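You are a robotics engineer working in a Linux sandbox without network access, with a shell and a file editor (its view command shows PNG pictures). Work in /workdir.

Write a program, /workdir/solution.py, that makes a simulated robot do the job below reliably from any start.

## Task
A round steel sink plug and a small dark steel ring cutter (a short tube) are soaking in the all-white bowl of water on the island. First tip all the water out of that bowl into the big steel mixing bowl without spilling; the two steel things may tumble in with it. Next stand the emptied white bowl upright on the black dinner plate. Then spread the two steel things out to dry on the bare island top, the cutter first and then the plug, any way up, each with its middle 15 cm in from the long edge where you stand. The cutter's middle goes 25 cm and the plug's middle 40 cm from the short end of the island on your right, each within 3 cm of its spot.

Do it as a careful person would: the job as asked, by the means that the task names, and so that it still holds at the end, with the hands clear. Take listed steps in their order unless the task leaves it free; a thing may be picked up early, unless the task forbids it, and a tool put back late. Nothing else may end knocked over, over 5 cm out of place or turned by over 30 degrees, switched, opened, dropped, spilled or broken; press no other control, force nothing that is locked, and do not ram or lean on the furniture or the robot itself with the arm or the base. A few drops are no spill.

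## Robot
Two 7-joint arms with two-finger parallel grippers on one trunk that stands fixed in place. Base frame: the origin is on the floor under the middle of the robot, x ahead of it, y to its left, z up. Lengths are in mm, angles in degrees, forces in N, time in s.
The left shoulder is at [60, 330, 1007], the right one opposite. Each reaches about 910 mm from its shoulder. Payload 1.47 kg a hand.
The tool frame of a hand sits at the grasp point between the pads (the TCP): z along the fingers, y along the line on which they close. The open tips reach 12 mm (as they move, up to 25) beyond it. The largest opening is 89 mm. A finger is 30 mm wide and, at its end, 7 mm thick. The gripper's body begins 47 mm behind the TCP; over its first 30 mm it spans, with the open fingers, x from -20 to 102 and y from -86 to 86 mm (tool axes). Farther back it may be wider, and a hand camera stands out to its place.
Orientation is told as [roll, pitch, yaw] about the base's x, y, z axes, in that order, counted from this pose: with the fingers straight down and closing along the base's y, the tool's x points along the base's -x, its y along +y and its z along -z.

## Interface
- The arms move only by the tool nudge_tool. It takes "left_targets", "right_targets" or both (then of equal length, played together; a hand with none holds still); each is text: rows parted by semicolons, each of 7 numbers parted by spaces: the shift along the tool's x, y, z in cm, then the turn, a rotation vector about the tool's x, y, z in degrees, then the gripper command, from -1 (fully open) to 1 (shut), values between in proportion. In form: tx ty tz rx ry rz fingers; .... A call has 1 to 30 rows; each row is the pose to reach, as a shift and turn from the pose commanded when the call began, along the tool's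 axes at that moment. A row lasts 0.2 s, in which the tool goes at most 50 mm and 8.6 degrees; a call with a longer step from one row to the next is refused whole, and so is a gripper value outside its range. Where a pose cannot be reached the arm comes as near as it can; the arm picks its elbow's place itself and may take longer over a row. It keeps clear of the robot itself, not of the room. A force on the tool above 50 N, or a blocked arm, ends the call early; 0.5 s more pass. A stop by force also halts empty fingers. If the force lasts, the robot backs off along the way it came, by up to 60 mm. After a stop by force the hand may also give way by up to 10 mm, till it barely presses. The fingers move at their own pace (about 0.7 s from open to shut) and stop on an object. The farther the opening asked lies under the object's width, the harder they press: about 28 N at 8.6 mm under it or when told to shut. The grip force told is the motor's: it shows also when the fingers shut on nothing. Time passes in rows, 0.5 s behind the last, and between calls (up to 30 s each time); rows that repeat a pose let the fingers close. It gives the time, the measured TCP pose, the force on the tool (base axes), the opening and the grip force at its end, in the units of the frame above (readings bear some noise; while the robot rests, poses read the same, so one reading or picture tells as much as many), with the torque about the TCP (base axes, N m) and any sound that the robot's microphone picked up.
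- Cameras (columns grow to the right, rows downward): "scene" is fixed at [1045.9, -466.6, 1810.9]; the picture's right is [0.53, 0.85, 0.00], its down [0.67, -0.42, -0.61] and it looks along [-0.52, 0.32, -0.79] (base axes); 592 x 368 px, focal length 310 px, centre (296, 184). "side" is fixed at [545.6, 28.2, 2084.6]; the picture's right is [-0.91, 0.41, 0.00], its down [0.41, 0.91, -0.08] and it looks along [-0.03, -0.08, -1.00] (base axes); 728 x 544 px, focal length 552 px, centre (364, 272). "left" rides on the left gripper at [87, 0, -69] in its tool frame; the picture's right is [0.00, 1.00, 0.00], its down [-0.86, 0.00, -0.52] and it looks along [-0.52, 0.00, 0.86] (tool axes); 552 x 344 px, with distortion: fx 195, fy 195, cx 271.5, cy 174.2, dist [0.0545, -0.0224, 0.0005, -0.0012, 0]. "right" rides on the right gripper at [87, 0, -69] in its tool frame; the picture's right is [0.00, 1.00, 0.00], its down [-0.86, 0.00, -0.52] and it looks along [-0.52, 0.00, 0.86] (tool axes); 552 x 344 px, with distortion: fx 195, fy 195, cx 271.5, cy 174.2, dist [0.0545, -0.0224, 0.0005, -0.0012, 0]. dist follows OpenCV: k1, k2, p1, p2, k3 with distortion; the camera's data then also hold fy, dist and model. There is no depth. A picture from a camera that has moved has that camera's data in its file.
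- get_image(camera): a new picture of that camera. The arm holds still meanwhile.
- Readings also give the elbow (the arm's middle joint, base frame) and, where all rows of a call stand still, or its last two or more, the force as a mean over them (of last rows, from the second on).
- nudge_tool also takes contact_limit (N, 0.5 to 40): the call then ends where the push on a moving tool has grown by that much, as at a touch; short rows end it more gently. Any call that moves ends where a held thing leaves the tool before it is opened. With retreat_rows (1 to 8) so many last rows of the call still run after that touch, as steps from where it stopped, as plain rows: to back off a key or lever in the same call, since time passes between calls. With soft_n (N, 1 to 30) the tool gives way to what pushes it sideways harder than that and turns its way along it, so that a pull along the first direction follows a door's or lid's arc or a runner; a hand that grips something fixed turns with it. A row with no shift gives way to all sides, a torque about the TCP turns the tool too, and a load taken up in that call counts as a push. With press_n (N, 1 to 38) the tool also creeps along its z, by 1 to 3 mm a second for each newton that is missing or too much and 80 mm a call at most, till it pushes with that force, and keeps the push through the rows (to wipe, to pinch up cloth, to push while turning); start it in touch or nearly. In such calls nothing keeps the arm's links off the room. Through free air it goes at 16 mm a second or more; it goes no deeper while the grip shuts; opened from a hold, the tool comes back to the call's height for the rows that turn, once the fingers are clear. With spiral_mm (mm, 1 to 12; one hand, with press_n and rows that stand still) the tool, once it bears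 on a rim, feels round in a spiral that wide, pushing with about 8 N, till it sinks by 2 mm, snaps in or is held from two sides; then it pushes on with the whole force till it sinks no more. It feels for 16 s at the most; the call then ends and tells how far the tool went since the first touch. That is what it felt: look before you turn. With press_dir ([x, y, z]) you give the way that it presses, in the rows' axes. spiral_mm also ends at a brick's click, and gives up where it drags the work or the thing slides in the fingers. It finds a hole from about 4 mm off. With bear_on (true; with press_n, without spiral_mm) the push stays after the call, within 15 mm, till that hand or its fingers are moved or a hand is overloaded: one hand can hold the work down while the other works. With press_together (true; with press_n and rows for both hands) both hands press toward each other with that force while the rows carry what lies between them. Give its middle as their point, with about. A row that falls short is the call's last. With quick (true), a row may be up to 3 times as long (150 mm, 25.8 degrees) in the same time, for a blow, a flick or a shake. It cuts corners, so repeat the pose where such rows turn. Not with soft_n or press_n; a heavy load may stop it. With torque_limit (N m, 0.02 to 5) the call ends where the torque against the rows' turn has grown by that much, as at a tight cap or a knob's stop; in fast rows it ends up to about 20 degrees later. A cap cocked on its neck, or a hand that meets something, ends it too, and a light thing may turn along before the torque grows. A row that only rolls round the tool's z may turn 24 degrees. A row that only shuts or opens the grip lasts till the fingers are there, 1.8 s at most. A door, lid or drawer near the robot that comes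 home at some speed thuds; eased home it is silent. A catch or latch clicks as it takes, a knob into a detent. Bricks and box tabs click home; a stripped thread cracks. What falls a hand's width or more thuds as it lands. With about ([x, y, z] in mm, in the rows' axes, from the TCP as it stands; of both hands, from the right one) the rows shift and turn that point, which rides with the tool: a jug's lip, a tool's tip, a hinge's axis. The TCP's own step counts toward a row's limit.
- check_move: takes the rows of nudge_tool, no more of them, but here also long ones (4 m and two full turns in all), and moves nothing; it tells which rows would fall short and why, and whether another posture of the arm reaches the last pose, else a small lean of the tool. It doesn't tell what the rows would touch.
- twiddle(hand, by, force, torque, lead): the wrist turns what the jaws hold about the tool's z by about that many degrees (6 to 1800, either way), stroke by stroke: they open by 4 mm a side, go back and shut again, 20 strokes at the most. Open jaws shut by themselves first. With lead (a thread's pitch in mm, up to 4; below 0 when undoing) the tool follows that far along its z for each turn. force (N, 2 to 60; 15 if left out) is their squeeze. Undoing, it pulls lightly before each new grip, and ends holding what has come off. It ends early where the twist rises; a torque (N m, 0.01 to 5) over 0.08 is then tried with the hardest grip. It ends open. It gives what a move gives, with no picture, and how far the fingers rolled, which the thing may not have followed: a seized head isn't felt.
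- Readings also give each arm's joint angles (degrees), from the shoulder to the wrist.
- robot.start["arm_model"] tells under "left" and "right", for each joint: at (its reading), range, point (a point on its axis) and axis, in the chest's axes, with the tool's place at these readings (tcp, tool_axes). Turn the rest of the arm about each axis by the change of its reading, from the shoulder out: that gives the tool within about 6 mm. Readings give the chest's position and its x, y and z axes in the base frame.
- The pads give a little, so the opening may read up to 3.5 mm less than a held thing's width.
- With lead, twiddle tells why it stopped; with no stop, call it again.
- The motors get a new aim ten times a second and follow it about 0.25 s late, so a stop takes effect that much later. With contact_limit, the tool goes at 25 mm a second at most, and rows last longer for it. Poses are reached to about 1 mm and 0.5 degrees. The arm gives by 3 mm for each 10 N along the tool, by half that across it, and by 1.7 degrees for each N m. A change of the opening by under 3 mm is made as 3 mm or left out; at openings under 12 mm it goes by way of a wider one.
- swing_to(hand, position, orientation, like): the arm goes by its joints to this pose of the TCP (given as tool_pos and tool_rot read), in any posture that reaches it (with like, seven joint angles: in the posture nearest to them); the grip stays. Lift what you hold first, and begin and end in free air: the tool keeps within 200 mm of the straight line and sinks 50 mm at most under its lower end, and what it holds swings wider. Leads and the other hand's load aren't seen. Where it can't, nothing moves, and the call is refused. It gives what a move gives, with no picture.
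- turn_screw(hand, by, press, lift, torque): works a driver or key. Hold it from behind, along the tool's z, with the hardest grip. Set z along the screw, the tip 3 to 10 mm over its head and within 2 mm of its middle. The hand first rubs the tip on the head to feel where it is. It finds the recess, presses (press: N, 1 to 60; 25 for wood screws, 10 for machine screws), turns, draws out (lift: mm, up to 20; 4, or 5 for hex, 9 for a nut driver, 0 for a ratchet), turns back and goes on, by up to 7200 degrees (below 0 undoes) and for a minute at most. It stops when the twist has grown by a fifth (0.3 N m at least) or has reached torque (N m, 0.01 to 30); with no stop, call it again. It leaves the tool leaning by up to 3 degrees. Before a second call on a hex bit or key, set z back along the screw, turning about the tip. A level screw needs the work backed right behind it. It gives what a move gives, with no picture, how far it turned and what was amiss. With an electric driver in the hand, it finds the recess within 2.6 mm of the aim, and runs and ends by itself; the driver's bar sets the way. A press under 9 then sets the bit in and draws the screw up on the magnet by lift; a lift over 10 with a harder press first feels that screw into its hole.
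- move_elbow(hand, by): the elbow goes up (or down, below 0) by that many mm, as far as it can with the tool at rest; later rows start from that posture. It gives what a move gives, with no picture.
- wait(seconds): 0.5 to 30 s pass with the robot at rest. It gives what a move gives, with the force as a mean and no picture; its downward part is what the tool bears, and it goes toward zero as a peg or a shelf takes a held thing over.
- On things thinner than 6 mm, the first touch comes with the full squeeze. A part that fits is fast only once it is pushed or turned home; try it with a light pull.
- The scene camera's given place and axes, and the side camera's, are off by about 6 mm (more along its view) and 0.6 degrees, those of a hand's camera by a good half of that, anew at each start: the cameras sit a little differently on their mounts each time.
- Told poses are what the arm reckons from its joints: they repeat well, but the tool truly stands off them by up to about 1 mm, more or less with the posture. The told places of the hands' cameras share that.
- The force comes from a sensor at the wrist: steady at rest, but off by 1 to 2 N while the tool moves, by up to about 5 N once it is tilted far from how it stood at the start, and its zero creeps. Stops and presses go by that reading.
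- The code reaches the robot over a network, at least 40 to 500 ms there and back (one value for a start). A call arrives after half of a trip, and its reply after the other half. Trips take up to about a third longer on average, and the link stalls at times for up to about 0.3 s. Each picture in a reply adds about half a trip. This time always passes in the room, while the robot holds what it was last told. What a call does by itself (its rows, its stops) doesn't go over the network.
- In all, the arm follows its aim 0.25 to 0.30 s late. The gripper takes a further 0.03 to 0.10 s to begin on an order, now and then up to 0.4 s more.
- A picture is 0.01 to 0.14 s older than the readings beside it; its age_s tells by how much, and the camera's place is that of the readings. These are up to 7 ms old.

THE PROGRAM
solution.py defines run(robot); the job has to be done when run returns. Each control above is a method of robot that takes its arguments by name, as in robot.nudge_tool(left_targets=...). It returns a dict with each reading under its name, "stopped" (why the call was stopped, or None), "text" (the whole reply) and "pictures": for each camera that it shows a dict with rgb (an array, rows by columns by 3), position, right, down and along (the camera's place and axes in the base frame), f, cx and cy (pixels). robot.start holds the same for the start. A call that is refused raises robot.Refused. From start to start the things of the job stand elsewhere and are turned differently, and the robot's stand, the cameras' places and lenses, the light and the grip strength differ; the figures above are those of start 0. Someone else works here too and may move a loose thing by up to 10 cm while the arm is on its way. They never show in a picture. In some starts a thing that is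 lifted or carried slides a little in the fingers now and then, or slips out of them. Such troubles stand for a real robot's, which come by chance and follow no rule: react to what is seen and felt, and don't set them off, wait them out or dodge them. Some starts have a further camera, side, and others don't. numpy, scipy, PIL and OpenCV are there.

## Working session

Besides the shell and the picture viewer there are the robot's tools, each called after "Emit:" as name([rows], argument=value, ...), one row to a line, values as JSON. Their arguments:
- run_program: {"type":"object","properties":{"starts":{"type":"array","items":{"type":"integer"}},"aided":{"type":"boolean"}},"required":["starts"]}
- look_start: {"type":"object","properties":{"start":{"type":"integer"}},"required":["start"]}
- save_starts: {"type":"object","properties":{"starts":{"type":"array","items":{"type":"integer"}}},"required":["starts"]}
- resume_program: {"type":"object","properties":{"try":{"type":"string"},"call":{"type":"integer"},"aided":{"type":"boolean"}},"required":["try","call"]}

Start 0 reads:
clock: 0.0
left_tool_pos: [299.5, 113.6, 1308.8]
left_tool_rot: [0.0, 0.0, 0.0]
left_wrist_force: [0.0, 0.0, 0.0]
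left_ft_torque: [0.0, 0.0, 0.0]
left_finger_gap: 88.8
left_finger_force: 0.0
left_joint angles: [37.3, -10.0, 3.6, 67.1, 0.7, 122.9, -138.7]
left_elbow: [59.0, 327.1, 1305.1]
right_tool_pos: [326.9, -330.1, 1308.8]
right_tool_rot: [-0.1, -0.2, 0.0]
right_wrist_force: [0.0, 0.0, 0.0]
right_ft_torque: [0.0, 0.0, 0.0]
right_finger_gap: 88.8
right_finger_force: 0.1
right_joint angles: [-47.8, -24.3, 25.7, 75.6, 12.6, 125.7, 163.3]
right_elbow: [25.0, -256.9, 1293.0]
chest position: [0.0, 0.3, 1007.0]
chest axes: [[1.0, 0.0, 0.0], [0.0, 1.0, 0.0], [0.0, 0.0, 1.0]]
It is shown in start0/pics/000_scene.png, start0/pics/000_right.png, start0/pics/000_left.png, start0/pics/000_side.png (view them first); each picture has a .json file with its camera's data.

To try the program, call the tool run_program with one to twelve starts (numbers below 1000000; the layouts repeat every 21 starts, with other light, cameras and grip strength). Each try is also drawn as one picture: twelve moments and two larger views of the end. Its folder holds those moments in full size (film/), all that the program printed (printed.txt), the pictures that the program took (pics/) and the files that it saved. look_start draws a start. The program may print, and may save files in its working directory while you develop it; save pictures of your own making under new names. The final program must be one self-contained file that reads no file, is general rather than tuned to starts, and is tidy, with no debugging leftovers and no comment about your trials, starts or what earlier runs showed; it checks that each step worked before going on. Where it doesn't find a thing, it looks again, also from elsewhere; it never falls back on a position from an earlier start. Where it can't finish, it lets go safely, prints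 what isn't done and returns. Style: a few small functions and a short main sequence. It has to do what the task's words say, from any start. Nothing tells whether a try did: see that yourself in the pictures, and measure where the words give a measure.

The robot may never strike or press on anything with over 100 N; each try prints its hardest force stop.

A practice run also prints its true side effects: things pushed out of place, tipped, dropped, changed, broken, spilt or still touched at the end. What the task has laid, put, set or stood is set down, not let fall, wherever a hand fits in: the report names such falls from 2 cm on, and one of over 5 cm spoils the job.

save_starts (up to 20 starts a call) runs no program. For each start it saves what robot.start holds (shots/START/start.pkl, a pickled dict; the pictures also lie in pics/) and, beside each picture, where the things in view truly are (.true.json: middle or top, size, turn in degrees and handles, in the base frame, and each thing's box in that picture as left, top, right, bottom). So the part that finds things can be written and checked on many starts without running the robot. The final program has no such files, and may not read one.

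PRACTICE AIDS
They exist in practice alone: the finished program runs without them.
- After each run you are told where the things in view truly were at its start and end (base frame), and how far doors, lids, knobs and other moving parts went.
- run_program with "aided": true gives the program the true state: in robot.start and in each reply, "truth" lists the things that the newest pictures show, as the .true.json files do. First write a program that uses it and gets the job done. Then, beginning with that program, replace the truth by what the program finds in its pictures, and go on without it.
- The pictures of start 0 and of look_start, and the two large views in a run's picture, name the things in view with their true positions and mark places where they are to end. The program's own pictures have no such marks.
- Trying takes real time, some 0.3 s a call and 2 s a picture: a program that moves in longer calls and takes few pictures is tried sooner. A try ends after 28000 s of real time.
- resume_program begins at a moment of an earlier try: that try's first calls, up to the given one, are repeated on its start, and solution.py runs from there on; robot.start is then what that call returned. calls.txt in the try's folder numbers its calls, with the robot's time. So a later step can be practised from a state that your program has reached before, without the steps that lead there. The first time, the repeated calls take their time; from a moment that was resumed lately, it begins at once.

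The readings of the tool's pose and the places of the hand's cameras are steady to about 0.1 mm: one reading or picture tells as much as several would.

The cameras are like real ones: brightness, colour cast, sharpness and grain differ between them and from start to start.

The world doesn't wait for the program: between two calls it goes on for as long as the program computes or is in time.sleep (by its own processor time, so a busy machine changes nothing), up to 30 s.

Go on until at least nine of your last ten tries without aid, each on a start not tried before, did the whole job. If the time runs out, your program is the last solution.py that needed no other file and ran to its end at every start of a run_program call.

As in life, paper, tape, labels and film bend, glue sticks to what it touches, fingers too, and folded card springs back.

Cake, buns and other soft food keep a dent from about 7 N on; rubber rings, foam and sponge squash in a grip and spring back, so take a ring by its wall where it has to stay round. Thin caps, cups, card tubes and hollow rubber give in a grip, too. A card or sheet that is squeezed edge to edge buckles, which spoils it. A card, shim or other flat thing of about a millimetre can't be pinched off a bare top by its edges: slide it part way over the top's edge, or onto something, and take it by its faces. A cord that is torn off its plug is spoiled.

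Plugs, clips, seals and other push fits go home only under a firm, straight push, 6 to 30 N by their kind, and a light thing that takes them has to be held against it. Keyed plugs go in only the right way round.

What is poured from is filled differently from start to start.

```bash
cd /workdir; ls -laR . | head -50; for f in start0/pics/*.json; do echo $f; cat $f; echo; done; nproc; python3 -V; pip list 2>/dev/null
```

```text
.:
total 16
drwxr-xr-x  4 agent agent 4096 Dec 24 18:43 .
drwxr-xr-x 22 root  root  4096 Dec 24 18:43 ..
drwxr-xr-x  2 agent agent 4096 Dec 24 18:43 pics
drwxr-xr-x  3 agent agent 4096 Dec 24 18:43 start0

./pics:
total 8
drwxr-xr-x 2 agent agent 4096 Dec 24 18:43 .
drwxr-xr-x 4 agent agent 4096 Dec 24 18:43 ..

./start0:
total 12
drwxr-xr-x 3 agent agent 4096 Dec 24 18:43 .
drwxr-xr-x 4 agent agent 4096 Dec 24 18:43 ..
drwxr-xr-x 2 agent agent 4096 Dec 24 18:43 pics

./start0/pics:
total 1344
drwxr-xr-x 2 agent agent   4096 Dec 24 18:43 .
drwxr-xr-x 3 agent agent   4096 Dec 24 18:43 ..
-rw-r--r-- 1 agent agent    272 Jan  1  1970 000_left.json
-rw-r--r-- 1 agent agent 247947 Jan  1  1970 000_left.png
-rw-r--r-- 1 agent agent    274 Jan  1  1970 000_right.json
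-rw-r--r-- 1 agent agent 230712 Jan  1  1970 000_right.png
-rw-r--r-- 1 agent agent    197 Jan  1  1970 000_scene.json
-rw-r--r-- 1 agent agent 347370 Jan  1  1970 000_scene.png
-rw-r--r-- 1 agent agent    194 Jan  1  1970 000_side.json
-rw-r--r-- 1 agent agent 519984 Jan  1  1970 000_side.png
start0/pics/000_left.json
{"position": [213.0, 113.1, 1378.9], "right": [-0.0008, 1.0, 0.0003], "down": [0.8549, 0.0005, 0.5188], "along": [0.5188, 0.0007, -0.8549], "f": 195.0, "cx": 271.5, "cy": 174.2, "fy": 195.0, "dist": [0.0545, -0.0224, 0.0005, -0.0012, 0], "model": "radial", "age_s": 0.014}
start0/pics/000_right.json
{"position": [241.1, -330.0, 1378.2], "right": [-0.0011, 1.0, -0.002], "down": [0.8534, 0.0019, 0.5212], "along": [0.5212, -0.0011, -0.8534], "f": 195.0, "cx": 271.5, "cy": 174.2, "fy": 195.0, "dist": [0.0545, -0.0224, 0.0005, -0.0012, 0], "model": "radial", "age_s": 0.033}
start0/pics/000_scene.json
{"position": [1045.9, -466.6, 1810.9], "right": [0.5261, 0.8504, 0.0], "down": [0.6717, -0.4155, -0.6133], "along": [-0.5215, 0.3226, -0.7899], "f": 309.8, "cx": 296.0, "cy": 184.0, "age_s": 0.076}
start0/pics/000_side.json
{"position": [545.6, 28.2, 2084.6], "right": [-0.9102, 0.4141, 0.0], "down": [0.4127, 0.907, -0.0836], "along": [-0.0346, -0.0761, -0.9965], "f": 552.4, "cx": 364.0, "cy": 272.0, "age_s": 0.109}
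2
Python 3.13.15
```

View /workdir/start0/pics/000_scene.png

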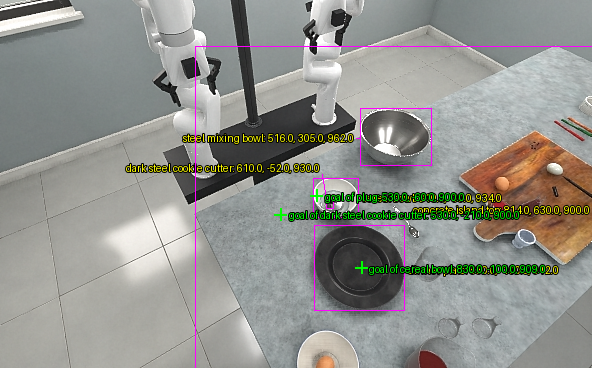

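View /workdir/start0/pics/000_side.png

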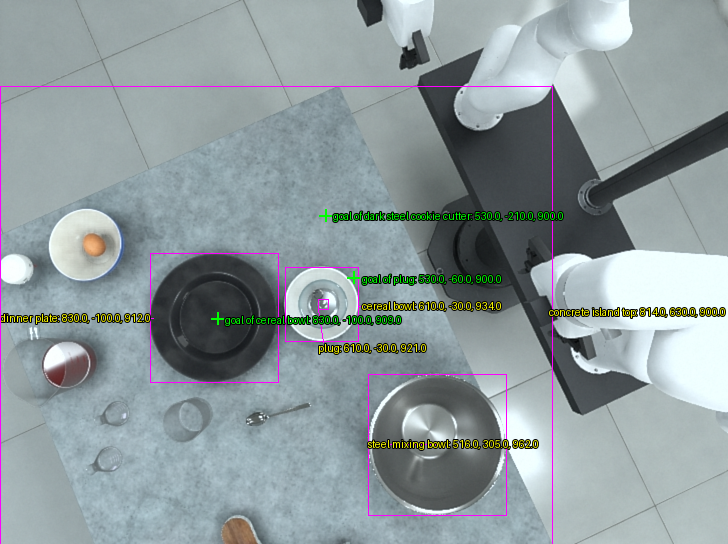

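View /workdir/start0/pics/000_left.png

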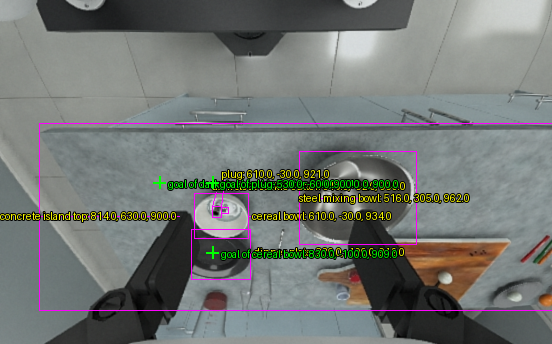

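View /workdir/start0/pics/000_right.png

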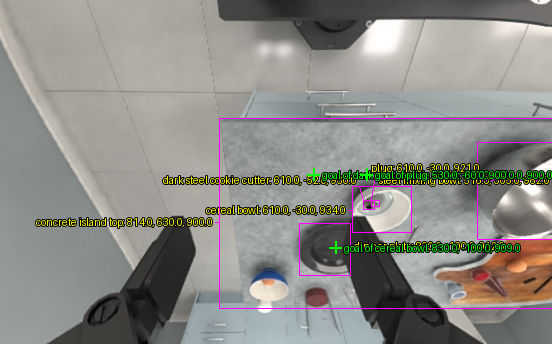

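Emit:
save_starts(starts=[0,1,2,3,4,5,6,7,8,9,10,11,12,13,14,15,16,17,18,19])

```text
shots/0: start.pkl, pics/000_scene.true.json, pics/000_right.true.json, pics/000_left.true.json, pics/000_side.true.json
shots/1: start.pkl, pics/000_scene.true.json, pics/000_right.true.json, pics/000_left.true.json, pics/000_side.true.json
shots/2: start.pkl, pics/000_scene.true.json, pics/000_right.true.json, pics/000_left.true.json, pics/000_side.true.json
shots/3: start.pkl, pics/000_scene.true.json, pics/000_right.true.json, pics/000_left.true.json, pics/000_side.true.json
shots/4: start.pkl, pics/000_scene.true.json, pics/000_right.true.json, pics/000_left.true.json, pics/000_side.true.json
shots/5: start.pkl, pics/000_scene.true.json, pics/000_right.true.json, pics/000_left.true.json, pics/000_side.true.json
shots/6: start.pkl, pics/000_scene.true.json, pics/000_right.true.json, pics/000_left.true.json, pics/000_side.true.json
shots/7: start.pkl, pics/000_scene.true.json, pics/000_right.true.json, pics/000_left.true.json, pics/000_side.true.json
shots/8: start.pkl, pics/000_scene.true.json, pics/000_right.true.json, pics/000_left.true.json, pics/000_side.true.json
shots/9: start.pkl, pics/000_scene.true.json, pics/000_right.true.json, pics/000_left.true.json, pics/000_side.true.json
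shots/10: start.pkl, pics/000_scene.true.json, pics/000_right.true.json, pics/000_left.true.json, pics/000_side.true.json
shots/11: start.pkl, pics/000_scene.true.json, pics/000_right.true.json, pics/000_left.true.json, pics/000_side.true.json
shots/12: start.pkl, pics/000_scene.true.json, pics/000_right.true.json, pics/000_left.true.json, pics/000_side.true.json
shots/13: start.pkl, pics/000_scene.true.json, pics/000_right.true.json, pics/000_left.true.json, pics/000_side.true.json
shots/14: start.pkl, pics/000_scene.true.json, pics/000_right.true.json, pics/000_left.true.json, pics/000_side.true.json
shots/15: start.pkl, pics/000_scene.true.json, pics/000_right.true.json, pics/000_left.true.json, pics/000_side.true.json
shots/16: start.pkl, pics/000_scene.true.json, pics/000_right.true.json, pics/000_left.true.json, pics/000_side.true.json
shots/17: start.pkl, pics/000_scene.true.json, pics/000_right.true.json, pics/000_left.true.json, pics/000_side.true.json
shots/18: start.pkl, pics/000_scene.true.json, pics/000_right.true.json, pics/000_left.true.json, pics/000_side.true.json
shots/19: start.pkl, pics/000_scene.true.json, pics/000_right.true.json, pics/000_left.true.json, pics/000_side.true.json
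```

```bash
cd /workdir; ls shots/0 shots/0/pics; cat shots/0/pics/000_scene.true.json; echo; python3 -c "
import pickle
s=pickle.load(open('shots/0/start.pkl','rb'))
for k,v in s.items():
    if k=='pictures':
        for c,p in v.items(): print(c,{a:(b if a!='rgb' else b.shape) for a,b in p.items()})
    else: print(k,':',v)
"; python3 -c "
import numpy, scipy, cv2, PIL; print(numpy.__version__, scipy.__version__, cv2.__version__, PIL.__version__)
import matplotlib"
```

```text
shots/0:
pics
start.pkl

shots/0/pics:
000_left.json
000_left.png
000_left.true.json
000_right.json
000_right.png
000_right.true.json
000_scene.json
000_scene.png
000_scene.true.json
000_side.json
000_side.png
000_side.true.json
{"time_s": 0.0, "things": [{"name": "cereal bowl", "centre": [610.0, -30.0, 934.0], "size": [150.0, 148.0, 68.0], "yaw": -90.0, "tilt": 0, "foot_top_z": [900.0, 968.0], "box": [313, 178, 358, 217]}, {"name": "steel mixing bowl", "centre": [516.0, 305.0, 962.0], "size": [260.0, 256.0, 125.0], "yaw": -73.0, "tilt": 0, "foot_top_z": [900.0, 1025.0], "box": [360, 108, 431, 165]}, {"name": "dinner plate", "centre": [830.0, -100.0, 912.0], "size": [270.0, 266.0, 25.0], "yaw": -90.0, "tilt": 0, "foot_top_z": [900.0, 925.0], "box": [314, 225, 404, 310]}, {"name": "dark steel cookie cutter", "centre": [610.0, -52.0, 930.0], "size": [20.0, 20.0, 30.0], "yaw": -90.0, "tilt": 0, "foot_top_z": [915.0, 945.0], "box": [326, 199, 333, 208]}, {"name": "concrete island top", "top": [814.0, 630.0, 900.0], "size": [2140.0, 828.0], "yaw": -90.0, "box": [195, 46, 592, 368]}, {"name": "plug", "centre": [610.0, -30.0, 921.0], "size": [68.0, 68.0, 27.0], "yaw": -90.0, "tilt": 0, "foot_top_z": [908.0, 935.0], "handles": [[610.0, -30.0, 930.0]]}]}
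stopped : None
text : clock: 0.0
left_tool_pos: [299.5, 113.6, 1308.8]
left_tool_rot: [0.0, 0.0, 0.0]
left_wrist_force: [0.0, 0.0, 0.0]
left_ft_torque: [0.0, 0.0, 0.0]
left_finger_gap: 88.8
left_finger_force: 0.0
left_joint angles: [37.3, -10.0, 3.6, 67.1, 0.7, 122.9, -138.7]
left_elbow: [59.0, 327.1, 1305.1]
right_tool_pos: [326.9, -330.1, 1308.8]
right_tool_rot: [-0.1, -0.2, 0.0]
right_wrist_force: [0.0, 0.0, 0.0]
right_ft_torque: [0.0, 0.0, 0.0]
right_finger_gap: 88.8
right_finger_force: 0.1
right_joint angles: [-47.8, -24.3, 25.7, 75.6, 12.6, 125.7, 163.3]
right_elbow: [25.0, -256.9, 1293.0]
chest position: [0.0, 0.3, 1007.0]
chest axes: [[1.0, 0.0, 0.0], [0.0, 1.0, 0.0], [0.0, 0.0, 1.0]]
clock : 0.0
left_tool_pos : [299.5, 113.6, 1308.8]
left_tool_rot : [0.0, 0.0, 0.0]
left_wrist_force : [0.0, 0.0, 0.0]
left_ft_torque : [0.0, 0.0, 0.0]
left_finger_gap : 88.8
left_finger_force : 0.0
left_joint angles : [37.3, -10.0, 3.6, 67.1, 0.7, 122.9, -138.7]
left_elbow : [59.0, 327.1, 1305.1]
right_tool_pos : [326.9, -330.1, 1308.8]
right_tool_rot : [-0.1, -0.2, 0.0]
right_wrist_force : [0.0, 0.0, 0.0]
right_ft_torque : [0.0, 0.0, 0.0]
right_finger_gap : 88.8
right_finger_force : 0.1
right_joint angles : [-47.8, -24.3, 25.7, 75.6, 12.6, 125.7, 163.3]
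right_elbow : [25.0, -256.9, 1293.0]
chest position : [0.0, 0.3, 1007.0]
chest axes : [[1.0, 0.0, 0.0], [0.0, 1.0, 0.0], [0.0, 0.0, 1.0]]
scene {'position': array([1045.9, -466.6, 1810.9]), 'right': array([0.5261, 0.8504, 0.    ]), 'down': array([ 0.6717, -0.4155, -0.6133]), 'along': array([-0.5215,  0.3226, -0.7899]), 'f': 309.8, 'cx': 296.0, 'cy': 184.0, 'age_s': 0.076, 'rgb': (368, 592, 3)}
right {'position': array([ 241.1, -330. , 1378.2]), 'right': array([-0.0011,  1.    , -0.002 ]), 'down': array([0.8534, 0.0019, 0.5212]), 'along': array([ 0.5212, -0.0011, -0.8534]), 'f': 195.0, 'cx': 271.5, 'cy': 174.2, 'fy': 195.0, 'dist': array([ 0.0545, -0.0224,  0.0005, -0.0012,  0.    ]), 'model': 'radial', 'age_s': 0.033, 'rgb': (344, 552, 3)}
left {'position': array([ 213. ,  113.1, 1378.9]), 'right': array([-8.e-04,  1.e+00,  3.e-04]), 'down': array([8.549e-01, 5.000e-04, 5.188e-01]), 'along': array([ 5.188e-01,  7.000e-04, -8.549e-01]), 'f': 195.0, 'cx': 271.5, 'cy': 174.2, 'fy': 195.0, 'dist': array([ 0.0545, -0.0224,  0.0005, -0.0012,  0.    ]), 'model': 'radial', 'age_s': 0.014, 'rgb': (344, 552, 3)}
side {'position': array([ 545.6,   28.2, 2084.6]), 'right': array([-0.9102,  0.4141,  0.    ]), 'down': array([ 0.4127,  0.907 , -0.0836]), 'along': array([-0.0346, -0.0761, -0.9965]), 'f': 552.4, 'cx': 364.0, 'cy': 272.0, 'age_s': 0.109, 'rgb': (544, 728, 3)}
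arm_model : {'left': {'at': [37.34, -10.0, 3.64, 67.13, 0.75, 122.85, -138.68], 'range': [[-175.0, 175.0], [-116.0, 118.0], [-175.0, 175.0], [-3.0, 181.0], [-175.0, 175.0], [-95.0, 178.0], [-175.0, 175.0]], 'point': [[60.0, 330.0, 0.0], [60.0, 330.0, 0.0], [19.5, 360.9, 288.5], [58.5, 326.9, 297.6], [242.3, 163.9, 548.6], [242.3, 163.9, 548.6], [299.4, 113.7, 451.6]], 'axis': [[0.0, 0.0, -1.0], [0.6065, 0.795, 0.0], [0.1381, -0.1053, -0.9848], [0.655, 0.7555, 0.011], [-0.6308, 0.5548, -0.5425], [0.6604, 0.7509, 0.0001], [-0.0001, 0.0, 1.0]], 'slides': [False, False, False, False, False, False, False], 'tcp': [299.4, 113.7, 301.8], 'tool_axes': [[-1.0, 0.0001, -0.0001], [0.0001, 1.0, 0.0], [0.0001, 0.0, -1.0]]}, 'right': {'at': [-47.85, -24.31, 25.7, 75.61, 12.62, 125.68, 163.29], 'range': [[-175.0, 175.0], [-116.0, 118.0], [-175.0, 175.0], [-3.0, 181.0], [-175.0, 175.0], [-95.0, 178.0], [-175.0, 175.0]], 'point': [[60.0, -330.0, 0.0], [60.0, -330.0, 0.0], [-21.0, -240.6, 267.0], [24.8, -257.2, 286.5], [253.2, -307.6, 548.4], [253.2, -307.6, 548.4], [326.3, -329.7, 451.7]], 'axis': [[0.0, 0.0, 1.0], [0.7414, 0.6711, 0.0], [-0.2763, 0.3053, 0.9113], [0.4028, 0.8977, -0.1786], [0.7765, -0.2319, 0.5859], [0.2872, 0.9579, -0.0015], [0.0027, -0.0023, -1.0]], 'slides': [False, False, False, False, False, False, False], 'tcp': [326.7, -330.0, 301.9], 'tool_axes': [[-1.0, -0.0004, -0.0027], [-0.0004, 1.0, -0.0023], [0.0027, -0.0023, -1.0]]}}
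2.3.5 1.16.1 4.12.0 12.3.0Traceback (most recent call last):
  File "<string>", line 3, in <module>
    import matplotlib
ModuleNotFoundError: No module named 'matplotlib'
```

Emit:
save_starts(starts=[20,21,22,23,24,25,26,27,28,29,30,31,32,33,34,35,36,37,38,39])

```text
shots/20: start.pkl, pics/000_scene.true.json, pics/000_right.true.json, pics/000_left.true.json, pics/000_side.true.json
shots/21: start.pkl, pics/000_scene.true.json, pics/000_right.true.json, pics/000_left.true.json, pics/000_side.true.json
shots/22: start.pkl, pics/000_scene.true.json, pics/000_right.true.json, pics/000_left.true.json, pics/000_side.true.json
shots/23: start.pkl, pics/000_scene.true.json, pics/000_right.true.json, pics/000_left.true.json, pics/000_side.true.json
shots/24: start.pkl, pics/000_scene.true.json, pics/000_right.true.json, pics/000_left.true.json, pics/000_side.true.json
shots/25: start.pkl, pics/000_scene.true.json, pics/000_right.true.json, pics/000_left.true.json, pics/000_side.true.json
shots/26: start.pkl, pics/000_scene.true.json, pics/000_right.true.json, pics/000_left.true.json, pics/000_side.true.json
shots/27: start.pkl, pics/000_scene.true.json, pics/000_right.true.json, pics/000_left.true.json, pics/000_side.true.json
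shots/28: start.pkl, pics/000_scene.true.json, pics/000_right.true.json, pics/000_left.true.json, pics/000_side.true.json
shots/29: start.pkl, pics/000_scene.true.json, pics/000_right.true.json, pics/000_left.true.json, pics/000_side.true.json
shots/30: start.pkl, pics/000_scene.true.json, pics/000_right.true.json, pics/000_left.true.json, pics/000_side.true.json
shots/31: start.pkl, pics/000_scene.true.json, pics/000_right.true.json, pics/000_left.true.json, pics/000_side.true.json
shots/32: start.pkl, pics/000_scene.true.json, pics/000_right.true.json, pics/000_left.true.json, pics/000_side.true.json
shots/33: start.pkl, pics/000_scene.true.json, pics/000_right.true.json, pics/000_left.true.json, pics/000_side.true.json
shots/34: start.pkl, pics/000_scene.true.json, pics/000_right.true.json, pics/000_left.true.json, pics/000_side.true.json
shots/35: start.pkl, pics/000_scene.true.json, pics/000_right.true.json, pics/000_left.true.json, pics/000_side.true.json
shots/36: start.pkl, pics/000_scene.true.json, pics/000_right.true.json, pics/000_left.true.json, pics/000_side.true.json
shots/37: start.pkl, pics/000_scene.true.json, pics/000_right.true.json, pics/000_left.true.json, pics/000_side.true.json
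shots/38: start.pkl, pics/000_scene.true.json, pics/000_right.true.json, pics/000_left.true.json, pics/000_side.true.json
shots/39: start.pkl, pics/000_scene.true.json, pics/000_right.true.json, pics/000_left.true.json, pics/000_side.true.json
```

```bash
cd /workdir; cat > lst.py <<'E'
import pickle,json,glob,sys
for s in range(40):
    st=pickle.load(open(f'shots/{s}/start.pkl','rb'))
    T={}
    for f in glob.glob(f'shots/{s}/pics/*.true.json'):
        for t in json.load(open(f))['things']: T[t['name']]=t
    print(s,list(st['pictures']),st['left_tool_pos'],st['right_tool_pos'],st['chest position'],st['pictures']['scene']['position'],st['pictures']['scene']['f'])
    if s<23:
      for n,t in sorted(T.items()): print('    ',n,t.get('centre',t.get('top')),t['size'],t['yaw'],t.get('tilt'),t.get('foot_top_z'))
E
python3 lst.py
```

```text
0 ['scene', 'right', 'left', 'side'] [299.5, 113.6, 1308.8] [326.9, -330.1, 1308.8] [0.0, 0.3, 1007.0] [1045.9 -466.6 1810.9] 309.8
     cereal bowl [610.0, -30.0, 934.0] [150.0, 148.0, 68.0] -90.0 0 [900.0, 968.0]
     concrete island top [814.0, 630.0, 900.0] [2140.0, 828.0] -90.0 None None
     dark steel cookie cutter [610.0, -52.0, 930.0] [20.0, 20.0, 30.0] -90.0 0 [915.0, 945.0]
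     dinner plate [830.0, -100.0, 912.0] [270.0, 266.0, 25.0] -90.0 0 [900.0, 925.0]
     plug [610.0, -30.0, 921.0] [68.0, 68.0, 27.0] -90.0 0 [908.0, 935.0]
     steel mixing bowl [516.0, 305.0, 962.0] [260.0, 256.0, 125.0] -73.0 0 [900.0, 1025.0]
1 ['scene', 'right', 'left', 'side'] [292.3, 131.7, 1275.7] [326.7, -330.3, 1276.3] [0.1, 0.1, 1007.0] [1262.1   70.2 1819. ] 388.2
     cereal bowl [610.0, 20.0, 934.0] [150.0, 148.0, 68.0] -90.0 0 [900.0, 968.0]
     concrete island top [814.0, 680.0, 900.0] [2140.0, 828.0] -90.0 None None
     dark steel cookie cutter [610.0, -2.0, 930.0] [20.0, 20.0, 30.0] -90.0 0 [915.0, 945.0]
     dinner plate [830.0, -50.0, 912.0] [270.0, 266.0, 25.0] -90.0 0 [900.0, 925.0]
     plug [610.0, 20.0, 921.0] [68.0, 68.0, 27.0] -90.0 0 [908.0, 935.0]
     steel mixing bowl [545.0, 312.0, 962.0] [260.0, 256.0, 125.0] 96.0 0 [900.0, 1025.0]
2 ['scene', 'right', 'left', 'side'] [294.9, 124.9, 1276.4] [301.2, -110.3, 1275.9] [0.0, -0.1, 1007.0] [1249.4 -119.3 1776.8] 375.8
     cereal bowl [610.0, 70.0, 934.0] [150.0, 148.0, 68.0] -90.0 0 [900.0, 968.0]
     concrete island top [814.0, 730.0, 900.0] [2140.0, 828.0] -90.0 None None
     dark steel cookie cutter [610.0, 48.0, 930.0] [20.0, 20.0, 30.0] -90.0 0 [915.0, 945.0]
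     dinner plate [737.0, -166.0, 912.0] [270.0, 266.0, 25.0] 92.0 0 [900.0, 925.0]
     plug [610.0, 70.0, 921.0] [68.0, 68.0, 27.0] -90.0 0 [908.0, 935.0]
     steel mixing bowl [535.0, 370.0, 962.0] [260.0, 256.0, 125.0] 106.0 0 [900.0, 1025.0]
3 ['scene', 'right', 'left', 'side'] [295.9, 122.6, 1276.0] [326.6, -330.5, 1276.4] [-0.0, 0.1, 1007.1] [1237.6  526.1 1578.8] 495.2
     cereal bowl [560.0, -30.0, 934.0] [150.0, 148.0, 68.0] -90.0 0 [900.0, 968.0]
     concrete island top [764.0, 630.0, 900.0] [2140.0, 828.0] -90.0 None None
     dark steel cookie cutter [560.0, -52.0, 930.0] [20.0, 20.0, 30.0] -90.0 0 [915.0, 945.0]
     dinner plate [780.0, -100.0, 912.0] [270.0, 266.0, 25.0] -90.0 0 [900.0, 925.0]
     plug [560.0, -30.0, 921.0] [68.0, 68.0, 27.0] -90.0 0 [908.0, 935.0]
     steel mixing bowl [477.0, 312.0, 962.0] [260.0, 256.0, 125.0] -80.0 0 [900.0, 1025.0]
4 ['scene', 'right', 'left', 'side'] [320.3, 225.2, 1276.2] [326.9, -329.8, 1276.1] [0.1, 0.0, 1007.0] [ 868.  -487.5 1813.7] 355.5
     cereal bowl [560.0, 70.0, 934.0] [150.0, 148.0, 68.0] -90.0 0 [900.0, 968.0]
     concrete island top [764.0, 730.0, 900.0] [2140.0, 828.0] -90.0 None None
     dark steel cookie cutter [560.0, 48.0, 930.0] [20.0, 20.0, 30.0] -90.0 0 [915.0, 945.0]
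     dinner plate [780.0, 0.0, 912.0] [270.0, 266.0, 25.0] -90.0 0 [900.0, 925.0]
     plug [560.0, 70.0, 921.0] [68.0, 68.0, 27.0] -90.0 0 [908.0, 935.0]
     steel mixing bowl [464.0, 406.0, 962.0] [260.0, 256.0, 125.0] 171.0 0 [900.0, 1025.0]
5 ['scene', 'right', 'left', 'side'] [216.0, 236.6, 1339.2] [319.3, 29.2, 1275.5] [0.0, 0.1, 1006.9] [1046.1   75.5 1623.6] 394.7
     cereal bowl [452.0, 481.0, 934.0] [150.0, 148.0, 68.0] -45.0 0 [900.0, 968.0]
     concrete island top [130.0, 1092.0, 900.0] [2140.0, 828.0] -45.0 None None
     dark steel cookie cutter [468.0, 465.0, 930.0] [20.0, 20.0, 30.0] -45.0 0 [915.0, 945.0]
     dinner plate [658.0, 587.0, 912.0] [270.0, 266.0, 25.0] -45.0 0 [900.0, 925.0]
     plug [452.0, 481.0, 921.0] [68.0, 68.0, 27.0] -45.0 0 [908.0, 935.0]
     steel mixing bowl [134.0, 658.0, 962.0] [260.0, 256.0, 125.0] 163.0 0 [900.0, 1025.0]
6 ['scene', 'right', 'left', 'side'] [260.8, 185.7, 1328.4] [314.7, -61.8, 1276.1] [0.1, -0.0, 1007.1] [ 458.8 -524.3 1738.1] 505.5
     cereal bowl [560.0, 70.0, 934.0] [150.0, 148.0, 68.0] -90.0 0 [900.0, 968.0]
     concrete island top [764.0, 730.0, 900.0] [2140.0, 828.0] -90.0 None None
     dark steel cookie cutter [560.0, 48.0, 930.0] [20.0, 20.0, 30.0] -90.0 0 [915.0, 945.0]
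     dinner plate [780.0, 0.0, 912.0] [270.0, 266.0, 25.0] -90.0 0 [900.0, 925.0]
     plug [560.0, 70.0, 921.0] [68.0, 68.0, 27.0] -90.0 0 [908.0, 935.0]
     steel mixing bowl [495.0, 420.0, 962.0] [260.0, 256.0, 125.0] -74.0 0 [900.0, 1025.0]
7 ['scene', 'right', 'left', 'side'] [260.9, 184.5, 1332.4] [327.1, -330.1, 1229.6] [0.1, -0.0, 1006.9] [1303.6  379.1 1731.8] 451.2
     cereal bowl [560.0, 70.0, 934.0] [150.0, 148.0, 68.0] -90.0 0 [900.0, 968.0]
     concrete island top [764.0, 730.0, 900.0] [2140.0, 828.0] -90.0 None None
     dark steel cookie cutter [560.0, 48.0, 930.0] [20.0, 20.0, 30.0] -90.0 0 [915.0, 945.0]
     dinner plate [780.0, 0.0, 912.0] [270.0, 266.0, 25.0] -90.0 0 [900.0, 925.0]
     plug [560.0, 70.0, 921.0] [68.0, 68.0, 27.0] -90.0 0 [908.0, 935.0]
     steel mixing bowl [449.0, 412.0, 962.0] [260.0, 256.0, 125.0] 16.0 0 [900.0, 1025.0]
8 ['scene', 'right', 'left', 'side'] [285.1, 146.9, 1276.6] [303.9, -100.9, 1275.8] [-0.0, 0.0, 1007.0] [1157.3 -327.  1741.8] 328.4
     cereal bowl [610.0, 20.0, 934.0] [150.0, 148.0, 68.0] -90.0 0 [900.0, 968.0]
     concrete island top [814.0, 680.0, 900.0] [2140.0, 828.0] -90.0 None None
     dark steel cookie cutter [610.0, -2.0, 930.0] [20.0, 20.0, 30.0] -90.0 0 [915.0, 945.0]
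     dinner plate [830.0, -50.0, 912.0] [270.0, 266.0, 25.0] -90.0 0 [900.0, 925.0]
     plug [610.0, 20.0, 921.0] [68.0, 68.0, 27.0] -90.0 0 [908.0, 935.0]
     steel mixing bowl [535.0, 476.0, 962.0] [260.0, 256.0, 125.0] 63.0 0 [900.0, 1025.0]
9 ['scene', 'right', 'left', 'side'] [258.9, 189.4, 1317.3] [312.2, -72.7, 1303.4] [-0.0, 0.1, 1006.8] [ 950.4 -347.  1810. ] 311.3
     cereal bowl [560.0, 70.0, 934.0] [150.0, 148.0, 68.0] -90.0 0 [900.0, 968.0]
     concrete island top [764.0, 730.0, 900.0] [2140.0, 828.0] -90.0 None None
     dark steel cookie cutter [560.0, 48.0, 930.0] [20.0, 20.0, 30.0] -90.0 0 [915.0, 945.0]
     dinner plate [780.0, 0.0, 912.0] [270.0, 266.0, 25.0] -90.0 0 [900.0, 925.0]
     plug [560.0, 70.0, 921.0] [68.0, 68.0, 27.0] -90.0 0 [908.0, 935.0]
     steel mixing bowl [514.0, 475.0, 962.0] [260.0, 256.0, 125.0] -17.0 0 [900.0, 1025.0]
10 ['scene', 'right', 'left', 'side'] [282.9, 150.7, 1298.4] [311.4, -75.6, 1275.8] [0.1, -0.2, 1007.0] [ 941.  -502.  1669.7] 334.0
     cereal bowl [610.0, 70.0, 934.0] [150.0, 148.0, 68.0] -90.0 0 [900.0, 968.0]
     concrete island top [814.0, 730.0, 900.0] [2140.0, 828.0] -90.0 None None
     dark steel cookie cutter [610.0, 48.0, 930.0] [20.0, 20.0, 30.0] -90.0 0 [915.0, 945.0]
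     dinner plate [830.0, 0.0, 912.0] [270.0, 266.0, 25.0] -90.0 0 [900.0, 925.0]
     plug [610.0, 70.0, 921.0] [68.0, 68.0, 27.0] -90.0 0 [908.0, 935.0]
     steel mixing bowl [536.0, 393.0, 962.0] [260.0, 256.0, 125.0] 172.0 0 [900.0, 1025.0]
11 ['scene', 'right', 'left', 'side'] [303.9, 101.6, 1275.9] [293.5, -127.7, 1275.9] [0.0, 0.2, 1007.0] [1341.2  608.7 1703.1] 463.6
     cereal bowl [560.0, -30.0, 934.0] [150.0, 148.0, 68.0] -90.0 0 [900.0, 968.0]
     concrete island top [764.0, 630.0, 900.0] [2140.0, 828.0] -90.0 None None
     dark steel cookie cutter [560.0, -52.0, 930.0] [20.0, 20.0, 30.0] -90.0 0 [915.0, 945.0]
     dinner plate [780.0, -100.0, 912.0] [270.0, 266.0, 25.0] -90.0 0 [900.0, 925.0]
     plug [560.0, -30.0, 921.0] [68.0, 68.0, 27.0] -90.0 0 [908.0, 935.0]
     steel mixing bowl [536.0, 533.0, 963.0] [260.0, 256.0, 125.0] 117.0 180 [900.0, 1025.0]
12 ['scene', 'right', 'left', 'side'] [389.0, 46.9, 1276.4] [347.1, -382.0, 1276.3] [0.2, -0.1, 1007.0] [1156.5  -54.6 1765.1] 454.8
     cereal bowl [410.0, -180.0, 934.0] [150.0, 148.0, 68.0] -90.0 0 [900.0, 968.0]
     concrete island top [614.0, 480.0, 900.0] [2140.0, 828.0] -90.0 None None
     dark steel cookie cutter [410.0, -202.0, 930.0] [20.0, 20.0, 30.0] -90.0 0 [915.0, 945.0]
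     dinner plate [630.0, -250.0, 912.0] [270.0, 266.0, 25.0] -90.0 0 [900.0, 925.0]
     plug [410.0, -180.0, 921.0] [68.0, 68.0, 27.0] -90.0 0 [908.0, 935.0]
     steel mixing bowl [342.0, 276.0, 962.0] [260.0, 256.0, 125.0] 5.0 0 [900.0, 1025.0]
     teaspoon [590.0, -10.0, 907.0] [140.0, 29.0, 14.0] -10.0 0 [900.0, 914.0]
13 ['scene', 'right', 'left', 'side'] [305.8, 97.5, 1275.8] [327.1, -330.3, 1276.0] [-0.0, -0.1, 1006.9] [1282.2  451.7 1595.8] 503.4
     cereal bowl [560.0, -30.0, 934.0] [150.0, 148.0, 68.0] -90.0 0 [900.0, 968.0]
     concrete island top [764.0, 630.0, 900.0] [2140.0, 828.0] -90.0 None None
     dark steel cookie cutter [560.0, -52.0, 930.0] [20.0, 20.0, 30.0] -90.0 0 [915.0, 945.0]
     dinner plate [780.0, -100.0, 912.0] [270.0, 266.0, 25.0] -90.0 0 [900.0, 925.0]
     plug [560.0, -30.0, 921.0] [68.0, 68.0, 27.0] -90.0 0 [908.0, 935.0]
     steel mixing bowl [482.0, 345.0, 962.0] [260.0, 256.0, 125.0] -1.0 0 [900.0, 1025.0]
14 ['scene', 'right', 'left', 'side'] [291.7, 132.6, 1297.2] [326.7, -330.0, 1298.2] [-0.0, -0.1, 1007.1] [1443.2   28.3 1657.9] 408.0
     cereal bowl [610.0, 20.0, 934.0] [150.0, 148.0, 68.0] -90.0 0 [900.0, 968.0]
     concrete island top [814.0, 680.0, 900.0] [2140.0, 828.0] -90.0 None None
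     dark steel cookie cutter [610.0, -2.0, 930.0] [20.0, 20.0, 30.0] -90.0 0 [915.0, 945.0]
     dinner plate [830.0, -50.0, 912.0] [270.0, 266.0, 25.0] -90.0 0 [900.0, 925.0]
     plug [610.0, 20.0, 921.0] [68.0, 68.0, 27.0] -90.0 0 [908.0, 935.0]
     steel mixing bowl [529.0, 355.0, 962.0] [260.0, 256.0, 125.0] 78.0 0 [900.0, 1025.0]
15 ['scene', 'right', 'left', 'side'] [335.5, 202.8, 1276.0] [299.3, -114.3, 1275.7] [0.0, -0.1, 1007.1] [1351.5 -166.5 1671.7] 361.2
     cereal bowl [610.0, 20.0, 934.0] [150.0, 148.0, 68.0] -90.0 0 [900.0, 968.0]
     concrete island top [814.0, 680.0, 900.0] [2140.0, 828.0] -90.0 None None
     dark steel cookie cutter [610.0, -2.0, 930.0] [20.0, 20.0, 30.0] -90.0 0 [915.0, 945.0]
     dinner plate [830.0, -50.0, 912.0] [270.0, 266.0, 25.0] -90.0 0 [900.0, 925.0]
     plug [610.0, 20.0, 921.0] [68.0, 68.0, 27.0] -90.0 0 [908.0, 935.0]
     steel mixing bowl [568.0, 498.0, 962.0] [260.0, 256.0, 125.0] 28.0 0 [900.0, 1025.0]
16 ['scene', 'right', 'left', 'side'] [287.0, 142.5, 1276.5] [326.8, -329.8, 1276.0] [0.2, 0.0, 1007.0] [ 767.7  811.1 1781.7] 405.4
     cereal bowl [610.0, 70.0, 934.0] [150.0, 148.0, 68.0] -90.0 0 [900.0, 968.0]
     concrete island top [814.0, 730.0, 900.0] [2140.0, 828.0] -90.0 None None
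     dark steel cookie cutter [610.0, 48.0, 930.0] [20.0, 20.0, 30.0] -90.0 0 [915.0, 945.0]
     dinner plate [830.0, 0.0, 912.0] [270.0, 266.0, 25.0] -90.0 0 [900.0, 925.0]
     plug [610.0, 70.0, 921.0] [68.0, 68.0, 27.0] -90.0 0 [908.0, 935.0]
     steel mixing bowl [513.0, 365.0, 962.0] [260.0, 256.0, 125.0] 68.0 0 [900.0, 1025.0]
17 ['scene', 'right', 'left', 'side'] [305.4, 97.0, 1276.2] [326.9, -330.1, 1275.9] [0.1, -0.1, 1006.9] [ 929.3 -486.5 1786. ] 324.3
     cereal bowl [560.0, -30.0, 934.0] [150.0, 148.0, 68.0] -90.0 0 [900.0, 968.0]
     concrete island top [764.0, 630.0, 900.0] [2140.0, 828.0] -90.0 None None
     dark steel cookie cutter [560.0, -52.0, 930.0] [20.0, 20.0, 30.0] -90.0 0 [915.0, 945.0]
     dinner plate [780.0, -100.0, 912.0] [270.0, 266.0, 25.0] -90.0 0 [900.0, 925.0]
     plug [560.0, -30.0, 921.0] [68.0, 68.0, 27.0] -90.0 0 [908.0, 935.0]
     steel mixing bowl [473.0, 389.0, 962.0] [260.0, 256.0, 125.0] 152.0 0 [900.0, 1025.0]
18 ['scene', 'right', 'left', 'side'] [342.1, 191.1, 1275.7] [326.8, -330.3, 1275.8] [-0.0, -0.0, 1007.0] [1103.5  665.6 1611.6] 505.5
     cereal bowl [560.0, 70.0, 934.0] [150.0, 148.0, 68.0] -90.0 0 [900.0, 968.0]
     concrete island top [764.0, 730.0, 900.0] [2140.0, 828.0] -90.0 None None
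     dark steel cookie cutter [560.0, 48.0, 930.0] [20.0, 20.0, 30.0] -90.0 0 [915.0, 945.0]
     dinner plate [780.0, 0.0, 912.0] [270.0, 266.0, 25.0] -90.0 0 [900.0, 925.0]
     plug [560.0, 70.0, 921.0] [68.0, 68.0, 27.0] -90.0 0 [908.0, 935.0]
     steel mixing bowl [489.0, 327.0, 962.0] [260.0, 256.0, 125.0] -99.0 0 [900.0, 1025.0]
19 ['scene', 'right', 'left', 'side'] [298.7, 115.3, 1276.0] [327.2, -329.9, 1275.8] [0.0, 0.1, 1007.0] [1243.4  175.3 1698.6] 418.1
     cereal bowl [560.0, -30.0, 934.0] [150.0, 148.0, 68.0] -90.0 0 [900.0, 968.0]
     concrete island top [764.0, 630.0, 900.0] [2140.0, 828.0] -90.0 None None
     dark steel cookie cutter [560.0, -52.0, 930.0] [20.0, 20.0, 30.0] -90.0 0 [915.0, 945.0]
     dinner plate [780.0, -100.0, 912.0] [270.0, 266.0, 25.0] -90.0 0 [900.0, 925.0]
     plug [560.0, -30.0, 921.0] [68.0, 68.0, 27.0] -90.0 0 [908.0, 935.0]
     steel mixing bowl [483.0, 255.0, 962.0] [260.0, 256.0, 125.0] 177.0 0 [900.0, 1025.0]
20 ['scene', 'right', 'left', 'side'] [338.9, 195.8, 1276.1] [303.1, -103.2, 1276.1] [0.1, -0.0, 1007.2] [ 876.9 -606.8 1569.7] 351.9
     cereal bowl [560.0, 20.0, 934.0] [150.0, 148.0, 68.0] -90.0 0 [900.0, 968.0]
     concrete island top [764.0, 680.0, 900.0] [2140.0, 828.0] -90.0 None None
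     dark steel cookie cutter [560.0, -2.0, 930.0] [20.0, 20.0, 30.0] -90.0 0 [915.0, 945.0]
     dinner plate [780.0, -50.0, 912.0] [270.0, 266.0, 25.0] -90.0 0 [900.0, 925.0]
     plug [560.0, 20.0, 921.0] [68.0, 68.0, 27.0] -90.0 0 [908.0, 935.0]
     steel mixing bowl [474.0, 460.0, 962.0] [260.0, 256.0, 125.0] -84.0 0 [900.0, 1025.0]
21 ['scene', 'right', 'left', 'side'] [302.7, 105.4, 1276.0] [327.1, -330.1, 1276.0] [0.0, -0.1, 1007.1] [ 638.6 -543.5 1849.1] 437.5
     cereal bowl [610.0, -30.0, 934.0] [150.0, 148.0, 68.0] -90.0 0 [900.0, 968.0]
     concrete island top [814.0, 630.0, 900.0] [2140.0, 828.0] -90.0 None None
     dark steel cookie cutter [610.0, -52.0, 930.0] [20.0, 20.0, 30.0] -90.0 0 [915.0, 945.0]
     dinner plate [830.0, -100.0, 912.0] [270.0, 266.0, 25.0] -90.0 0 [900.0, 925.0]
     plug [610.0, -30.0, 921.0] [68.0, 68.0, 27.0] -90.0 0 [908.0, 935.0]
     steel mixing bowl [516.0, 305.0, 962.0] [260.0, 256.0, 125.0] -73.0 0 [900.0, 1025.0]
22 ['scene', 'right', 'left', 'side'] [293.8, 127.1, 1276.1] [326.7, -330.0, 1276.4] [0.1, -0.1, 1006.9] [1305.6  -23.6 1772.7] 378.6
     cereal bowl [610.0, 20.0, 934.0] [150.0, 148.0, 68.0] -90.0 0 [900.0, 968.0]
     concrete island top [814.0, 680.0, 900.0] [2140.0, 828.0] -90.0 None None
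     dark steel cookie cutter [610.0, -2.0, 930.0] [20.0, 20.0, 30.0] -90.0 0 [915.0, 945.0]
     dinner plate [830.0, -50.0, 912.0] [270.0, 266.0, 25.0] -90.0 0 [900.0, 925.0]
     plug [610.0, 20.0, 921.0] [68.0, 68.0, 27.0] -90.0 0 [908.0, 935.0]
     steel mixing bowl [545.0, 312.0, 962.0] [260.0, 256.0, 125.0] 96.0 0 [900.0, 1025.0]
23 ['scene', 'right', 'left', 'side'] [286.1, 145.1, 1276.1] [294.0, -127.4, 1276.0] [0.0, 0.1, 1007.1] [ 949.7 -613.7 2151.2] 459.7
24 ['scene', 'right', 'left', 'side'] [298.0, 117.9, 1276.3] [326.8, -329.9, 1276.3] [-0.0, -0.1, 1007.0] [1270.3 -792.2 1764.5] 501.0
25 ['scene', 'right', 'left', 'side'] [285.8, 144.6, 1275.8] [327.0, -329.4, 1276.0] [-0.1, -0.0, 1007.2] [ 672.4  730.1 1849.4] 447.1
26 ['scene', 'right', 'left', 'side'] [281.8, 367.2, 1296.3] [320.3, 13.5, 1275.9] [0.2, -0.0, 1007.0] [ 968.1  186.3 1796.4] 379.9
27 ['scene', 'right', 'left', 'side'] [339.7, 194.7, 1275.5] [311.9, -73.1, 1276.3] [-0.0, -0.0, 1007.0] [ 909.7 -383.6 1766.2] 330.7
28 ['scene', 'right', 'left', 'side'] [341.9, 191.5, 1275.8] [326.9, -329.9, 1276.2] [0.1, -0.1, 1007.1] [ 877.   650.4 1874.2] 465.6
29 ['scene', 'right', 'left', 'side'] [285.8, 145.3, 1275.4] [302.3, -107.1, 1276.2] [-0.1, -0.0, 1006.9] [1113.9  833.4 1738.1] 498.7
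30 ['scene', 'right', 'left', 'side'] [333.9, 205.3, 1275.8] [302.7, -104.8, 1275.8] [0.1, 0.0, 1007.1] [ 810.2 1016.  1642. ] 490.9
31 ['scene', 'right', 'left', 'side'] [291.6, 133.9, 1318.0] [300.3, -112.0, 1276.0] [-0.0, -0.2, 1007.1] [ 802.5 -361.4 1870.9] 344.4
32 ['scene', 'right', 'left', 'side'] [299.2, 114.1, 1298.3] [342.1, -191.5, 1276.1] [0.0, -0.0, 1007.2] [1200.7  687.7 1818.7] 478.3
33 ['scene', 'right', 'left', 'side'] [391.3, 14.9, 1276.2] [265.2, -287.1, 1301.8] [0.0, -0.1, 1007.0] [1134.   269.6 1763.4] 505.5
34 ['scene', 'right', 'left', 'side'] [297.6, 119.0, 1311.5] [327.4, -330.4, 1311.6] [0.0, -0.1, 1007.1] [ 722.   751.9 1768. ] 385.0
35 ['scene', 'right', 'left', 'side'] [300.0, 114.2, 1275.7] [327.0, -330.0, 1276.1] [0.1, 0.0, 1007.0] [1330.6  142.3 1781. ] 412.1
36 ['scene', 'right', 'left', 'side'] [283.3, 149.6, 1276.0] [297.8, -117.8, 1275.8] [0.1, -0.1, 1007.0] [ 492.4 -560.2 1704.4] 468.1
37 ['scene', 'right', 'left', 'side'] [332.7, 205.9, 1275.9] [327.1, -329.8, 1276.2] [0.1, 0.1, 1007.0] [ 957.3  778.6 1747.3] 496.7
38 ['scene', 'right', 'left', 'side'] [305.9, 95.9, 1275.7] [327.7, -329.5, 1275.8] [0.1, -0.1, 1007.0] [ 930.7  562.7 1894.8] 488.1
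39 ['scene', 'right', 'left', 'side'] [269.6, 172.8, 1318.6] [326.8, -329.6, 1319.0] [0.2, -0.1, 1007.0] [ 636.4 -665.4 1721.6] 464.7
```

```bash
cd /workdir; cat > sheet.py <<'E'
import pickle,sys,numpy as np,cv2
def sheet(ims,cols,out,w=None):
    if w: ims=[cv2.resize(i,(w,int(i.shape[0]*w/i.shape[1])),interpolation=cv2.INTER_AREA if w<i.shape[1] else cv2.INTER_CUBIC) for i in ims]
    H=max(i.shape[0] for i in ims);W=max(i.shape[1] for i in ims)
    rows=(len(ims)+cols-1)//cols
    S=np.zeros((rows*H,cols*W,3),np.uint8)
    for k,i in enumerate(ims): S[k//cols*H:k//cols*H+i.shape[0],k%cols*W:k%cols*W+i.shape[1]]=i
    cv2.imwrite(out,S[:,:,::-1])
if __name__=='__main__':
    cam=sys.argv[1]; ss=eval(sys.argv[2]); ims=[]
    for s in ss:
        im=pickle.load(open(f'shots/{s}/start.pkl','rb'))['pictures'][cam]['rgb'].copy()
        cv2.putText(im,str(s),(5,25),0,0.9,(255,0,0),2); ims.append(im)
    sheet(ims,int(sys.argv[3]),sys.argv[4],int(sys.argv[5]) if len(sys.argv)>5 else None)
E
mkdir -p v; python3 sheet.py side "range(0,12)" 4 v/a.png 480; python3 sheet.py scene "range(0,12)" 3 v/b.png 592; python3 - <<'E'
import pickle,json,glob
for s in range(23,40):
    T={}
    for f in glob.glob(f'/workdir/shots/{s}/pics/*.true.json'):
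        for t in json.load(open(f))['things']: T[t['name']]=t
    print(s,[(n[:8],t.get('centre',t.get('top')),t.get('tilt')) for n,t in sorted(T.items()) if 'bowl' in n or 'plate' in n or 'spoon' in n])
E
```

```text
23 [('cereal b', [610.0, 70.0, 934.0], 0), ('dinner p', [737.0, -166.0, 912.0], 0), ('steel mi', [535.0, 370.0, 962.0], 0)]
24 [('cereal b', [560.0, -30.0, 934.0], 0), ('dinner p', [780.0, -100.0, 912.0], 0), ('steel mi', [477.0, 312.0, 962.0], 0)]
25 [('cereal b', [560.0, 70.0, 934.0], 0), ('dinner p', [780.0, 0.0, 912.0], 0), ('steel mi', [464.0, 406.0, 962.0], 0)]
26 [('cereal b', [452.0, 481.0, 934.0], 0), ('dinner p', [657.0, 587.0, 912.0], 0), ('steel mi', [133.0, 658.0, 962.0], 0)]
27 [('cereal b', [560.0, 70.0, 934.0], 0), ('dinner p', [780.0, 0.0, 912.0], 0), ('steel mi', [495.0, 420.0, 962.0], 0)]
28 [('cereal b', [560.0, 70.0, 934.0], 0), ('dinner p', [780.0, 0.0, 912.0], 0), ('steel mi', [449.0, 412.0, 962.0], 0)]
29 [('cereal b', [610.0, 20.0, 934.0], 0), ('dinner p', [830.0, -50.0, 912.0], 0), ('steel mi', [535.0, 476.0, 962.0], 0)]
30 [('cereal b', [560.0, 70.0, 934.0], 0), ('dinner p', [780.0, 0.0, 912.0], 0), ('steel mi', [514.0, 475.0, 962.0], 0)]
31 [('cereal b', [610.0, 70.0, 934.0], 0), ('dinner p', [830.0, 0.0, 912.0], 0), ('steel mi', [536.0, 393.0, 962.0], 0)]
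32 [('cereal b', [560.0, -30.0, 934.0], 0), ('dinner p', [780.0, -100.0, 912.0], 0), ('steel mi', [536.0, 533.0, 963.0], 180)]
33 [('cereal b', [410.0, -180.0, 934.0], 0), ('dinner p', [630.0, -250.0, 912.0], 0), ('steel mi', [342.0, 276.0, 962.0], 0), ('teaspoon', [590.0, -10.0, 907.0], 0)]
34 [('cereal b', [560.0, -30.0, 934.0], 0), ('dinner p', [780.0, -100.0, 912.0], 0), ('steel mi', [482.0, 345.0, 962.0], 0)]
35 [('cereal b', [610.0, 20.0, 934.0], 0), ('dinner p', [830.0, -50.0, 912.0], 0), ('steel mi', [529.0, 355.0, 962.0], 0)]
36 [('cereal b', [610.0, 20.0, 934.0], 0), ('dinner p', [830.0, -50.0, 912.0], 0), ('steel mi', [568.0, 498.0, 962.0], 0)]
37 [('cereal b', [610.0, 70.0, 934.0], 0), ('dinner p', [830.0, 0.0, 912.0], 0), ('steel mi', [513.0, 365.0, 962.0], 0)]
38 [('cereal b', [560.0, -30.0, 934.0], 0), ('dinner p', [780.0, -100.0, 912.0], 0), ('steel mi', [473.0, 389.0, 962.0], 0)]
39 [('cereal b', [560.0, 70.0, 934.0], 0), ('dinner p', [780.0, 0.0, 912.0], 0), ('steel mi', [489.0, 327.0, 962.0], 0)]
```

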